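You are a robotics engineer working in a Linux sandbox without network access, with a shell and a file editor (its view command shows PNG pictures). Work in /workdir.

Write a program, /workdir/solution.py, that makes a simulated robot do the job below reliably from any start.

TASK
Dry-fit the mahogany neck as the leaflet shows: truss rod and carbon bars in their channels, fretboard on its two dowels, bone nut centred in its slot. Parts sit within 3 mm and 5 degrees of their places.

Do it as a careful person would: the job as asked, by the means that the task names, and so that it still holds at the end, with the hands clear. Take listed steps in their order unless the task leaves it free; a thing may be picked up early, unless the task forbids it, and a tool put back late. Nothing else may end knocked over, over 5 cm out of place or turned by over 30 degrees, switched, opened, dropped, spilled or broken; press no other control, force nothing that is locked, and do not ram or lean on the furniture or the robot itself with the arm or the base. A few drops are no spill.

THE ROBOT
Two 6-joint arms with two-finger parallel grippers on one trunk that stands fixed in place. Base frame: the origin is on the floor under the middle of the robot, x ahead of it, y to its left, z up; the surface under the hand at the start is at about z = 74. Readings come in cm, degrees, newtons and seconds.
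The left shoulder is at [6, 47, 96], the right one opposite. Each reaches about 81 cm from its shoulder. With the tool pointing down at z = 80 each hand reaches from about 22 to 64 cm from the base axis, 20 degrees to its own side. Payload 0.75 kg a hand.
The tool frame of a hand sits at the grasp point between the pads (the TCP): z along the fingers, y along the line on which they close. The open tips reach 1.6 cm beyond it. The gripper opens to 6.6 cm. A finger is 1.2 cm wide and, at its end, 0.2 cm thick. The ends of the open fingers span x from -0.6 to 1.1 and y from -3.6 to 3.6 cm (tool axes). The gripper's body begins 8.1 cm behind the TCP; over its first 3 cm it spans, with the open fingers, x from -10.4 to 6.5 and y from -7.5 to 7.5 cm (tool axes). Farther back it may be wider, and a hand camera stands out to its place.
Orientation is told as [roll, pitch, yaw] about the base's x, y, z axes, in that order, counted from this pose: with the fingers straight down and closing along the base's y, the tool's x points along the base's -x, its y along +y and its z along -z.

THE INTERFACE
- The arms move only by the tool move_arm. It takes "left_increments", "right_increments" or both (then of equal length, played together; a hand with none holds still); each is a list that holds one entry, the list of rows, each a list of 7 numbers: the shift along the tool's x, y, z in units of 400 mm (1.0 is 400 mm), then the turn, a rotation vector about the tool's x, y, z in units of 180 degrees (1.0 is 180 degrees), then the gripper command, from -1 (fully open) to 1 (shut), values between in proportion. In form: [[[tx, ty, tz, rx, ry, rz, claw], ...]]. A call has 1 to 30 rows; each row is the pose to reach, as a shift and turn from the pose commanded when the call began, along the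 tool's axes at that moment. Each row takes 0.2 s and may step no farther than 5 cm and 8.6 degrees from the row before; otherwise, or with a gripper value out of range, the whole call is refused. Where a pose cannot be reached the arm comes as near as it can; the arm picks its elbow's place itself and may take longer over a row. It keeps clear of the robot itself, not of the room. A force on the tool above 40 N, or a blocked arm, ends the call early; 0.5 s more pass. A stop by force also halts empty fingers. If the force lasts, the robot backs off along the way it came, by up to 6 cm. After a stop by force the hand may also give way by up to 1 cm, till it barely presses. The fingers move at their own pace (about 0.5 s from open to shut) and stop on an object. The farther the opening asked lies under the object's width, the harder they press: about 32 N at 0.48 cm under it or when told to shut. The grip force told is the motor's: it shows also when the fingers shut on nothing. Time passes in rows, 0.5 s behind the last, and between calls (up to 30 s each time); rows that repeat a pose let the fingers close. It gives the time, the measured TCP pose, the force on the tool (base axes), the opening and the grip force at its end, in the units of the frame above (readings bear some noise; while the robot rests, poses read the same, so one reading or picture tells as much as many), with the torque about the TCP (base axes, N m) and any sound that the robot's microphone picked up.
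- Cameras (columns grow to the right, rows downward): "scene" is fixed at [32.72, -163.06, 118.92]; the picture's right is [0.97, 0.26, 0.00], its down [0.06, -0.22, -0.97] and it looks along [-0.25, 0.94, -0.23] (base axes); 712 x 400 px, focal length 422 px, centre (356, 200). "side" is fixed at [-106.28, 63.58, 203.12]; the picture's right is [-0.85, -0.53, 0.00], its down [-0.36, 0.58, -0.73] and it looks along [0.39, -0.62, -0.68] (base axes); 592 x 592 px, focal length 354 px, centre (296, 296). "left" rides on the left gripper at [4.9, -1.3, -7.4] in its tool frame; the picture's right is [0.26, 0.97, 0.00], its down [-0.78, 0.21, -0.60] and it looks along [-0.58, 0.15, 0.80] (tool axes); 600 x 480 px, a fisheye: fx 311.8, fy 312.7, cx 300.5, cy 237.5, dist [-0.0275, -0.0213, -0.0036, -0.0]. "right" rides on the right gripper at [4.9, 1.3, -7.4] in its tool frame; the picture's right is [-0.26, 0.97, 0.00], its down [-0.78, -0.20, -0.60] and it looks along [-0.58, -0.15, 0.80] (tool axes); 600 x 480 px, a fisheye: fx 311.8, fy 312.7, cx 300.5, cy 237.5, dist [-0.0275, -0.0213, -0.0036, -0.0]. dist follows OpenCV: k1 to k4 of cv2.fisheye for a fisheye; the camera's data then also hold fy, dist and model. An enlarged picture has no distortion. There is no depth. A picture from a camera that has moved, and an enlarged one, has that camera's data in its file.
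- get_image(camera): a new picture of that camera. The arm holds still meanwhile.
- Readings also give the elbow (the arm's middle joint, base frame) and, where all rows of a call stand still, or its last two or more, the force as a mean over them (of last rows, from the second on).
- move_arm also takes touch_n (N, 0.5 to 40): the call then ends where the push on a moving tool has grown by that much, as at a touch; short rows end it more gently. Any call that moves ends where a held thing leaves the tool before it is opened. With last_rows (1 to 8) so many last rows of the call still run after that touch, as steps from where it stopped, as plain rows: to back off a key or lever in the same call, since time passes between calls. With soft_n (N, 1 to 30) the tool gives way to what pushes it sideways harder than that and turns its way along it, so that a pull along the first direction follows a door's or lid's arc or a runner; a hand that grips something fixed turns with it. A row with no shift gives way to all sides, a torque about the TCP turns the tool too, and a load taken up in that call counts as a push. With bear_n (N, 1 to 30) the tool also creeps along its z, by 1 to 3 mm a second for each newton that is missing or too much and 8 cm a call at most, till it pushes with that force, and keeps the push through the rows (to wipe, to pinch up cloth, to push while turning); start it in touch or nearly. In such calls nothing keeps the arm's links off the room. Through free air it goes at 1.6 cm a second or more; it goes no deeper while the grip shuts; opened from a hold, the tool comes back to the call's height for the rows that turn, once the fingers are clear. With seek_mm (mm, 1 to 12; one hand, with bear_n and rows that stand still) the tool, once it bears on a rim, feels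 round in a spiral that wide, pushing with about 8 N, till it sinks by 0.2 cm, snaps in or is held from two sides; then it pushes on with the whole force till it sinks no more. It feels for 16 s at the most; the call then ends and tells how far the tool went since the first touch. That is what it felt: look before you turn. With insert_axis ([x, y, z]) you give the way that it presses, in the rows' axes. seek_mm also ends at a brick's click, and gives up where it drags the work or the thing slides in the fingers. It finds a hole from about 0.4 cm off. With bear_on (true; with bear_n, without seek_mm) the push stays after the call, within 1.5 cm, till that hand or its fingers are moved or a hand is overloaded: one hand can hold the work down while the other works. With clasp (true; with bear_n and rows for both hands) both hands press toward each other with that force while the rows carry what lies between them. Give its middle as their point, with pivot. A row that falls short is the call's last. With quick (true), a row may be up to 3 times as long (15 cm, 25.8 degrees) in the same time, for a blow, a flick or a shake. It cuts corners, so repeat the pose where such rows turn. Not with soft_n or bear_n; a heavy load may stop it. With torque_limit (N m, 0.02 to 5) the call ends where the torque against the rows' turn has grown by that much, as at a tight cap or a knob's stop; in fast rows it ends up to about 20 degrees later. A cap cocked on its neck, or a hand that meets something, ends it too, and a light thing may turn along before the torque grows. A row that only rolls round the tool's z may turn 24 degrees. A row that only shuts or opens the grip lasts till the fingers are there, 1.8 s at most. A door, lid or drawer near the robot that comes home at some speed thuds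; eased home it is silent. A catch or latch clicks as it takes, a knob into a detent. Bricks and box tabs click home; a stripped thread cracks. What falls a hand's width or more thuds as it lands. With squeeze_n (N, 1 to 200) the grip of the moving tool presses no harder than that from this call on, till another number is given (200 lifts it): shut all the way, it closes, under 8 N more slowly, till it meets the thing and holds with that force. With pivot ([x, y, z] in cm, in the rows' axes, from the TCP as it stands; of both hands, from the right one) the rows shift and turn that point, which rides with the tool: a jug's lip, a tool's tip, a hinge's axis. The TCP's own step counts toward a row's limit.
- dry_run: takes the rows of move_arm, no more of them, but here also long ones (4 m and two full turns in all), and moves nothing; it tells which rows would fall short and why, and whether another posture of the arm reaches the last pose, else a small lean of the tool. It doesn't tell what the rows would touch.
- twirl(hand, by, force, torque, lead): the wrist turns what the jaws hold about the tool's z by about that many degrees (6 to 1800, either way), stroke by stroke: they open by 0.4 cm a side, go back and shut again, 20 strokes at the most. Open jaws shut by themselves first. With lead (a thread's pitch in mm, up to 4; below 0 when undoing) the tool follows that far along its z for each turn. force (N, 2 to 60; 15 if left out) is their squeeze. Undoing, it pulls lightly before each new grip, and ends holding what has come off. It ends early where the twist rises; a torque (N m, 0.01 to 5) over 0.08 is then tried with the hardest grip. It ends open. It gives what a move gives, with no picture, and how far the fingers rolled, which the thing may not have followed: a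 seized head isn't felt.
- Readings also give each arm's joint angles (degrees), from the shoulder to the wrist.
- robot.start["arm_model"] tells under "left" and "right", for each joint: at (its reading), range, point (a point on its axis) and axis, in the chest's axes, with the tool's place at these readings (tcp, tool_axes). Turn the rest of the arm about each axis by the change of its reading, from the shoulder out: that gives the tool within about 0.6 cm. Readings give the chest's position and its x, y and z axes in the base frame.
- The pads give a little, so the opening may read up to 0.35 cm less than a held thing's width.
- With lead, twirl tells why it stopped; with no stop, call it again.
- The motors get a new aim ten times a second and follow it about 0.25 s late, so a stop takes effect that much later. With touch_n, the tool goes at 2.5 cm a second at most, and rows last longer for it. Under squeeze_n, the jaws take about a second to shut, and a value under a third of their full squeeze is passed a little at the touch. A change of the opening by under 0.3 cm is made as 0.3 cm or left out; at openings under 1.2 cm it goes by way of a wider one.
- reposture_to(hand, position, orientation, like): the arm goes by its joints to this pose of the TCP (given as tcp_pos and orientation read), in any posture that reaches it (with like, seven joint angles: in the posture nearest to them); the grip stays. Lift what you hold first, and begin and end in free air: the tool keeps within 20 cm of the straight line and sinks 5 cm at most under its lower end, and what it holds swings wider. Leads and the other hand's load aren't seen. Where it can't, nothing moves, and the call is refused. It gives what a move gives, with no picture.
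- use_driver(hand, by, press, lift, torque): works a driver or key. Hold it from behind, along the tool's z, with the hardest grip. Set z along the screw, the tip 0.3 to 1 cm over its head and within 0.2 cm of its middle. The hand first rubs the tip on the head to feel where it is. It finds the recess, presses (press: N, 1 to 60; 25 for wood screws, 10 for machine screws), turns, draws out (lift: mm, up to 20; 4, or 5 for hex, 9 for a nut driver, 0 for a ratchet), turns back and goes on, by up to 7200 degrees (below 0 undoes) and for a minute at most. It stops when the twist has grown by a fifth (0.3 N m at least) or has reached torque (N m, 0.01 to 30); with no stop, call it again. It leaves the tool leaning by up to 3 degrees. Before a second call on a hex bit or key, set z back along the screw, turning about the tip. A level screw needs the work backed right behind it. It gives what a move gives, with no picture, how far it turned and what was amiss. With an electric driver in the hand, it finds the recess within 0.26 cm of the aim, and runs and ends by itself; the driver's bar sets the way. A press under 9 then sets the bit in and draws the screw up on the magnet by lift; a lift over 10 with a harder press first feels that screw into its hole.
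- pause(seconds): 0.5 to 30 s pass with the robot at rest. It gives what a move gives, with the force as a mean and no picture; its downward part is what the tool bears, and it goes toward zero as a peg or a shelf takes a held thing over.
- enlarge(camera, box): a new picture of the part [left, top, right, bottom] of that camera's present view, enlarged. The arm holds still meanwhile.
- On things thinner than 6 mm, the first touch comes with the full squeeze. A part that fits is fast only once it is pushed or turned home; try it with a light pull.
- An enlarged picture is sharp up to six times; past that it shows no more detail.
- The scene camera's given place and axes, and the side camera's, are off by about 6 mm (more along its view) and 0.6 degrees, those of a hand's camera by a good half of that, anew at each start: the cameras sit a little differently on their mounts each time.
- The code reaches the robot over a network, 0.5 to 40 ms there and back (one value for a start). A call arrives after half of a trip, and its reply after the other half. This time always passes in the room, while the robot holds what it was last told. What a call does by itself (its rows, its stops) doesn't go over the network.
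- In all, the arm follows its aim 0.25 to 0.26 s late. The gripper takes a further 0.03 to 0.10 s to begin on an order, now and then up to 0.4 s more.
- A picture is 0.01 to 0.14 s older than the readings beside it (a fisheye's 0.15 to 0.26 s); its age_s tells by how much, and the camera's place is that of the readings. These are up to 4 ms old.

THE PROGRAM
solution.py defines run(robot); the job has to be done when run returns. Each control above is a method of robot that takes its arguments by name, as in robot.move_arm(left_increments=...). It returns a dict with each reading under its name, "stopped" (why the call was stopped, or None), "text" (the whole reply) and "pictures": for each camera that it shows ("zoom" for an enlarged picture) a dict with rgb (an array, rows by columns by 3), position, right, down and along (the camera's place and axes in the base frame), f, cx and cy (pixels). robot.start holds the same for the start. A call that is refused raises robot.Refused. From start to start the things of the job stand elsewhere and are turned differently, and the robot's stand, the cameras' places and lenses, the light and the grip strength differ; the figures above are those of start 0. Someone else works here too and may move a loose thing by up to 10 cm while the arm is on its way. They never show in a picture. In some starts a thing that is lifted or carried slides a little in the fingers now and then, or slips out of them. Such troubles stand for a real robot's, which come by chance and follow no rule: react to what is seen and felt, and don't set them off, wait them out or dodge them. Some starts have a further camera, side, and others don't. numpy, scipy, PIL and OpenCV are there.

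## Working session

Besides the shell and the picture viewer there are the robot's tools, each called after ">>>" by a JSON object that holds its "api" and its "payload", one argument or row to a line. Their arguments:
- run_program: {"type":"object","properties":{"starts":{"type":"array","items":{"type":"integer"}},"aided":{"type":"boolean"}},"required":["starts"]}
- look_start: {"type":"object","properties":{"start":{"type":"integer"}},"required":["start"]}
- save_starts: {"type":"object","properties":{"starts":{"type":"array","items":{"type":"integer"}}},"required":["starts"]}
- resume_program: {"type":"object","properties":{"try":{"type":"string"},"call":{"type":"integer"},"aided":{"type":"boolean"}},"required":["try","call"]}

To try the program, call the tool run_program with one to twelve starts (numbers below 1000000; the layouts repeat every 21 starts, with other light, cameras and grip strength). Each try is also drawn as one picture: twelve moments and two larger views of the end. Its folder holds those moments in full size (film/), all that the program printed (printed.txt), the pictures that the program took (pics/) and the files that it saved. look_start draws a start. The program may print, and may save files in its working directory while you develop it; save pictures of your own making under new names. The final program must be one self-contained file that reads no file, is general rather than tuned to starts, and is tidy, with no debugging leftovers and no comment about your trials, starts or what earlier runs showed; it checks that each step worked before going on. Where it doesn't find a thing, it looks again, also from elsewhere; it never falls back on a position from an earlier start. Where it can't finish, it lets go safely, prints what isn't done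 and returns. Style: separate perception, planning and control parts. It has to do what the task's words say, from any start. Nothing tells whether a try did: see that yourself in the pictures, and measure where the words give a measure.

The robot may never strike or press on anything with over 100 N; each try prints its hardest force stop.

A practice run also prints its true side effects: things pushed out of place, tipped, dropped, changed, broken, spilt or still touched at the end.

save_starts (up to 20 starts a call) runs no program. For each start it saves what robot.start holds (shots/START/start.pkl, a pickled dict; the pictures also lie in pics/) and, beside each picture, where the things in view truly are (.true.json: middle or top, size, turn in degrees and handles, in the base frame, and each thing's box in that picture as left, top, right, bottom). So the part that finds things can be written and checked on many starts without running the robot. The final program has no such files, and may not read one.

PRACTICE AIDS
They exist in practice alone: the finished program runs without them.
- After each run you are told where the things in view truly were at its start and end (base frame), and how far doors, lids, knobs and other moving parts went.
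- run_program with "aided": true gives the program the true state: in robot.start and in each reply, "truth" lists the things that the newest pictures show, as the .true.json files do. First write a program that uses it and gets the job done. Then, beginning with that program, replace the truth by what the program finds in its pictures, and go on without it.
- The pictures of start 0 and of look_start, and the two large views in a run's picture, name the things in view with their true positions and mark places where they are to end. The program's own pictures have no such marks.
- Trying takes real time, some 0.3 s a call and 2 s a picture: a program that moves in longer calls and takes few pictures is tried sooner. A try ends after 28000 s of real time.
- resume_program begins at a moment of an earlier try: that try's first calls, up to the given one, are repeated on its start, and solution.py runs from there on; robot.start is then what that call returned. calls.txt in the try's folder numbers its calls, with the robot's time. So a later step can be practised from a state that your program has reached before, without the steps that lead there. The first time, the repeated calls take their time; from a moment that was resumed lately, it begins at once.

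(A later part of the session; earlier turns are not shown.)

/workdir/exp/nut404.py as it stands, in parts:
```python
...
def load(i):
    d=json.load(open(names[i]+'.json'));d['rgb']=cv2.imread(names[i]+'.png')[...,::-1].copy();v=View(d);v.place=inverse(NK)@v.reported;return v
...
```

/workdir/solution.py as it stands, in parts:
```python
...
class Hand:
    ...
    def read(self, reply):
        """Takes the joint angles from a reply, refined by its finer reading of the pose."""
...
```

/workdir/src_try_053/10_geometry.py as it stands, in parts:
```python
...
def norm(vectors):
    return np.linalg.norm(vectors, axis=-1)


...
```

```bash
cd /workdir; cmp solution.py final_056.py.txt && echo same; grep -n -E "^(BAR|ROD|LYING_ROD|ROD_REST) ?=" -A2 src/20_models.py; grep -n "on_its_side\|LYING_ROD\|ROD_ON_ITS_SIDE\|ROD_BY_ITS" src/*.py | cut -c1-170; grep -n -A22 "^def fit_loose" src/30_perception.py; ls runs/056_start413/film; ls runs/056_start413/pics | wc -l
```

```text
same
217:BAR = plain_shape(stick(0.5, (-18, 18), 0.6, 0.04), SOOT, streak(BLACK, -18, 18, 0.8))
218-BARE_NECK = Shape(NECK.solids, NECK.edges[(NECK.edges["point"][:, 2] > CLAMP_TOP) | (abs(NECK.edges["tangent"] @ Y) > 0.7)],
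219-                  fuzz=NECK.fuzz)
src/20_models.py:216:ROD, LYING_ROD = rod_shape(0.6, 0.9), rod_shape(0.9, 0.6)
src/25_parts.py:151:ROD_ON_ITS_SIDE = replace(ROD_KIND, shape=LYING_ROD, cants=(0,), grasps=pinches(
src/25_parts.py:152:    LYING_ROD, (0, 180), 0.4, signed(10, 20, 30, 38, 45, 50), signed(1, 2, 3), signed(4, 8), lever=2.5))
src/25_parts.py:153:ROD_BY_ITS_CORNERS = replace(ROD_ON_ITS_SIDE, grasps=corner_pinches(LYING_ROD, 39))
src/25_parts.py:178:    on_its_side: bool = False
src/30_perception.py:141:    on_its_side: bool = False
src/30_perception.py:197:        lying = fit_shape(views, LYING_ROD, fit.place, kind.doubt, narrowing(0.4))
src/30_perception.py:198:        return replace(lying, on_its_side=True) if lying.quality > fit.quality + 0.1 else fit
src/70_workshop.py:266:                part.place, part.on_its_side = fit.place, fit.on_its_side
src/80_job.py:323:            transfers = (plan_transfer(self.hands, ROD_BY_ITS_CORNERS, start, goal, solids, 0)
src/80_job.py:325:                         if is_free(LYING_ROD, start, solids, 0) and is_free(LYING_ROD, goal, solids, 0) and can_lay(start))
src/80_job.py:336:        lying = replace(rod, kind=ROD_ON_ITS_SIDE, width=LYING_ROD.size[0])
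src/80_job.py:337:        rod.earlier, rod.place, rod.on_its_side = rod.place, None, False
src/80_job.py:492:            if part.on_its_side:
188:def fit_loose(views, kind, guess):
189-    """Fits a loose part as it usually lies, unless it is clear that the fretboard leans or the truss rod is on its side."""
190-    fit = fit_shape(views, kind.shape, guess, kind.doubt, narrowing(0.4))
191-    if kind is BOARD_KIND:
192-        level = fit_shape(views, BOARD, pose(origin(fit.place), levelled(fit.place)), spread(0.3, (0.1, 0.1, 1)), narrowing(0.4))
193-        leaning = fit_shape(views, BOARD, fit.place, spread(0.3, (4, 8, 1)), narrowing(0.9))
194-        leaning = leaning if leaning.quality > fit.quality + 0.04 else fit
195-        return leaning if leaning.quality > level.quality + 0.08 else level
196-    if kind is ROD_KIND and fit.quality < 0.85:
197-        lying = fit_shape(views, LYING_ROD, fit.place, kind.doubt, narrowing(0.4))
198-        return replace(lying, on_its_side=True) if lying.quality > fit.quality + 0.1 else fit
199-    return fit
200-
201-
202-def narrowing(reach):
203-    """Search widths that shrink from the given one."""
204-    return [*np.geomspace(reach, 0.06, int(np.log(reach / 0.06) / 0.5) + 2), 0.06]
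205-
206-
207-def plane_grid(xs, ys, z, cell):
208-    x, y = np.meshgrid(np.arange(*xs, cell), np.arange(*ys, cell), indexing="ij")
209-    return np.stack([x, y, np.full_like(x, z)], axis=-1)
210-
00_0s.png
01_114s.png
02_361s.png
03_886s.png
04_1347s.png
05_2051s.png
06_3112s.png
07_3855s.png
08_4739s.png
09_5828s.png
10_7161s.png
11_8788s.png
5636
```

```bash
cd /workdir && cat > /tmp/heel.py <<'EOF'
import glob,json,cv2,numpy as np
NK={412:(43,-5.4),414:(53,-20.4),415:(58,-20.4),416:(58,-15.4),417:(53,-15.4),418:(53,-10.4),419:(48,-20.4),420:(53,-15.4),421:(53,4.6),422:(58,-15.4),423:(48,-20.4)}
def last(st,P,maxd=42,k=0):
    fs=sorted(glob.glob(f'/workdir/runs/056_start{st}/pics/*_zoom.json'),key=lambda f:-int(f.split('/')[-1].split('_')[0]))
    for f in fs:
        d=json.load(open(f));v=np.array(P)-d['position'];z=v@d['along']
        if z<5 or np.linalg.norm(v)>maxd:continue
        im=None;u=d['cx']+d['f']*(v@d['right'])/z;w=d['cy']+d['f']*(v@d['down'])/z
        if 0.15<u/(2*d['cx'])<.85 and .15<w/(2*d['cy'])<.85:
            if k:k-=1;continue
            im=cv2.resize(cv2.imread(f[:-5]+'.png'),(360,360));cv2.putText(im,f"{st} #{f.split('/')[-1][:-10]}",(4,20),0,.6,(0,255,255),2);return im
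    return np.zeros((360,360,3),np.uint8)
o=[last(s,(x+1.25,y-29.21,77.7)) for s,(x,y) in NK.items()]+[last(413,(49.15,-41,77.3))]
cv2.imwrite('/workdir/v/heel056.png',np.vstack([np.hstack(o[i:i+4]) for i in(0,4,8)]))
EOF
python3 /tmp/heel.py
```

```text
(no output)
```

View /workdir/v/heel056.png

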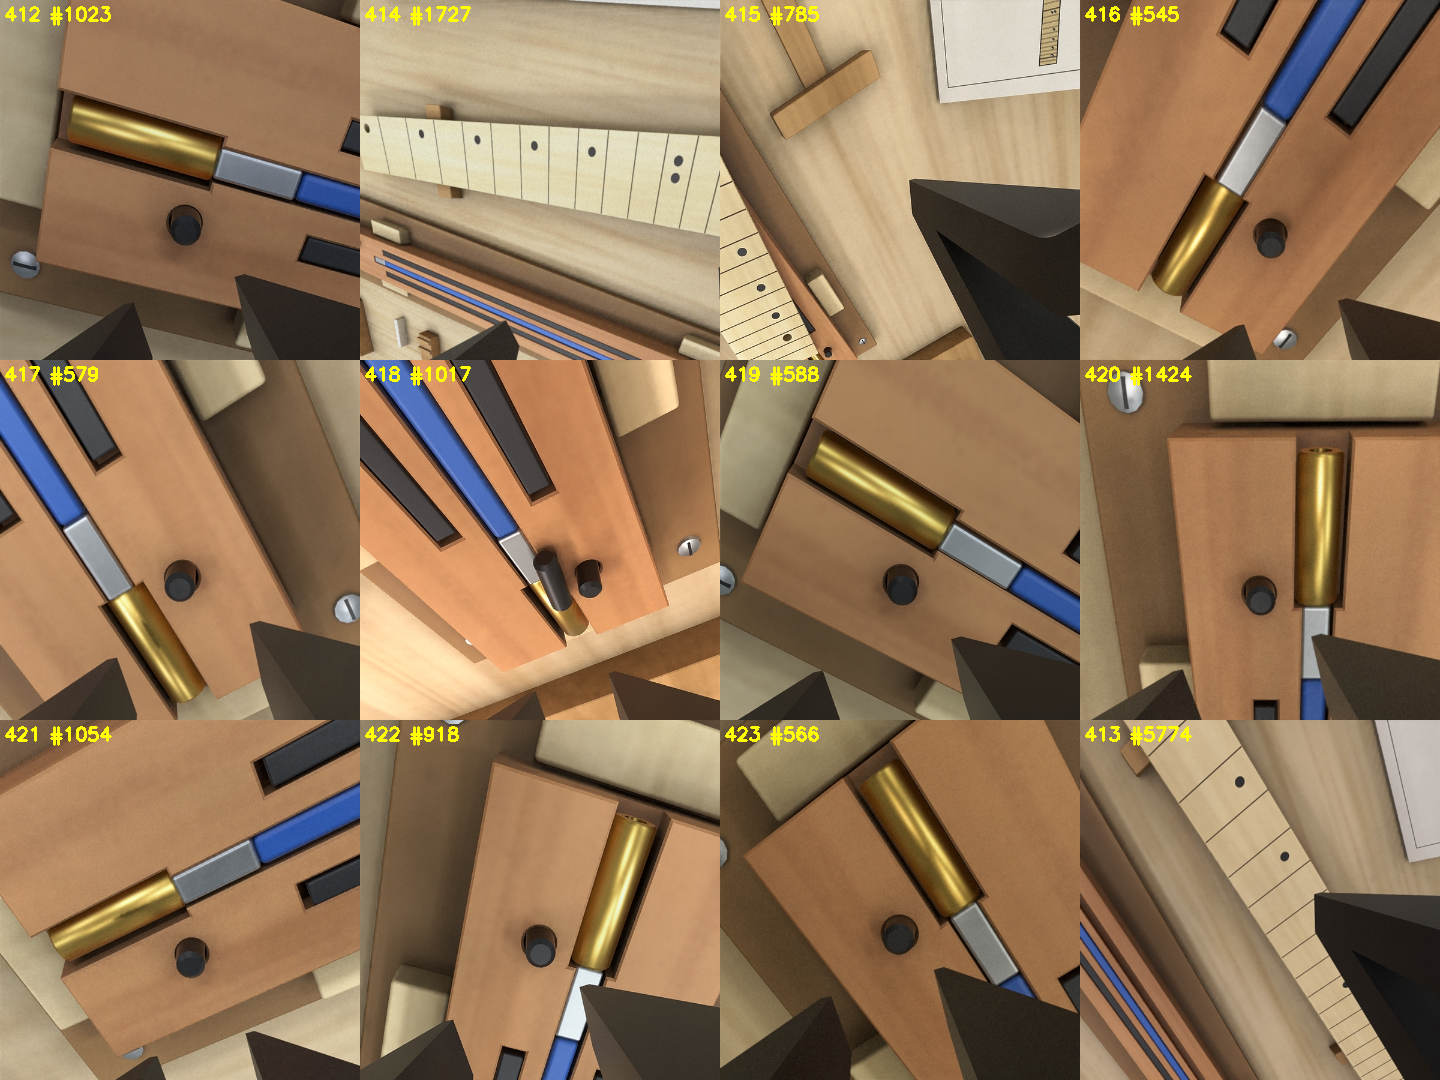

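```bash
cd /workdir && python3 - <<'EOF'
s=open('/tmp/heel.py').read().split("o=[last")[0].replace("if z<5 or","if d['f']/max(z,1)<2*d['cx']/10 or z<5 or")
exec(s)
o=[last(414,(54.25,-49.6,77.7)),last(414,(54.25,-49.6,77.7),k=1),last(415,(59.25,-49.6,77.7)),last(415,(59.25,-49.6,77.7),k=1)]
o+=[last(413,P,k=k) for P in((49.15,-41.5,77.3),(49.15,-6.2,77.3)) for k in(0,2)]
cv2.imwrite('/workdir/v/heel056b.png',np.vstack([np.hstack(o[i:i+4]) for i in(0,4)]))
EOF
cmp solution.py final_056.py.txt && cmp solution.py runs/056_start423/solution.py && echo "solution.py is the tested file"; ls resume.txt 2>&1; grep -n -E "open\(|pickle|truth|import (os|sys)" solution.py
```

```text
solution.py is the tested file
ls: cannot access 'resume.txt': No such file or directory
<string>:9: RuntimeWarning: divide by zero encountered in scalar divide
```

View /workdir/v/heel056b.png

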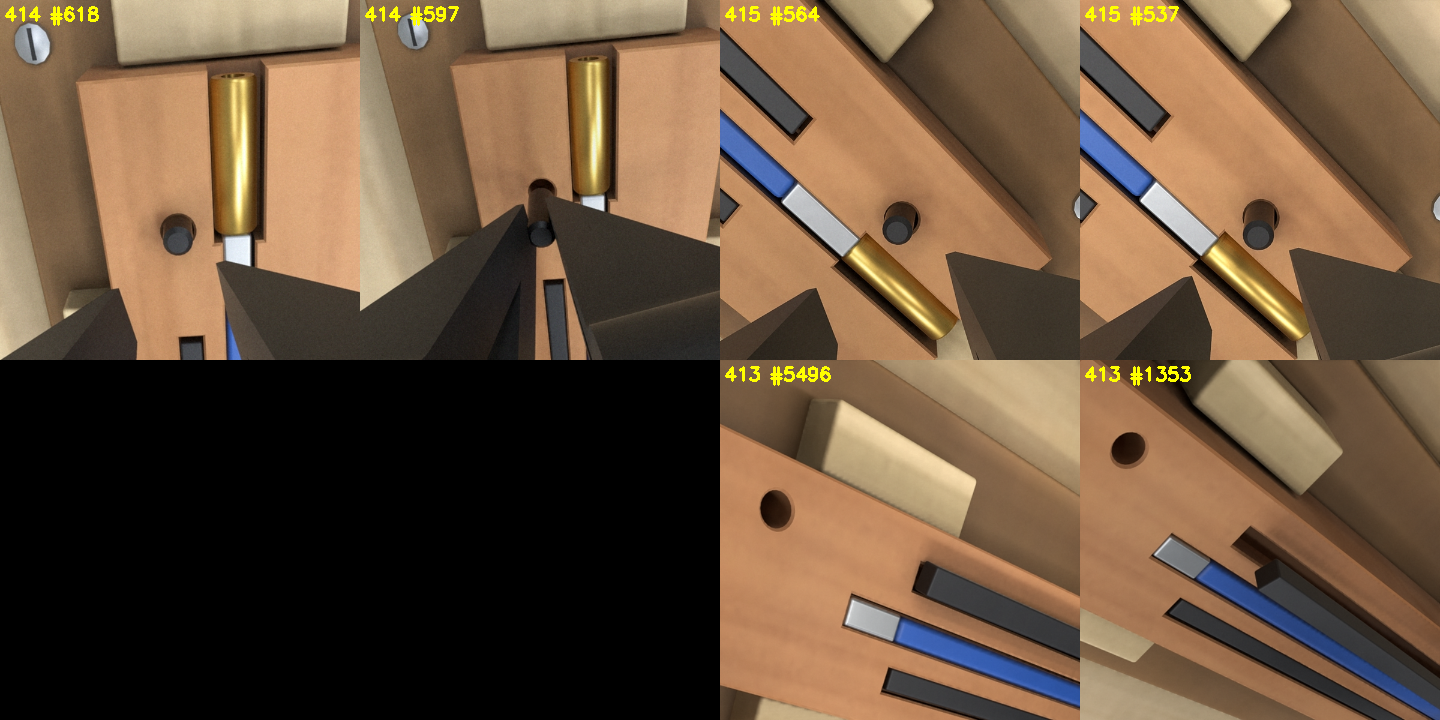

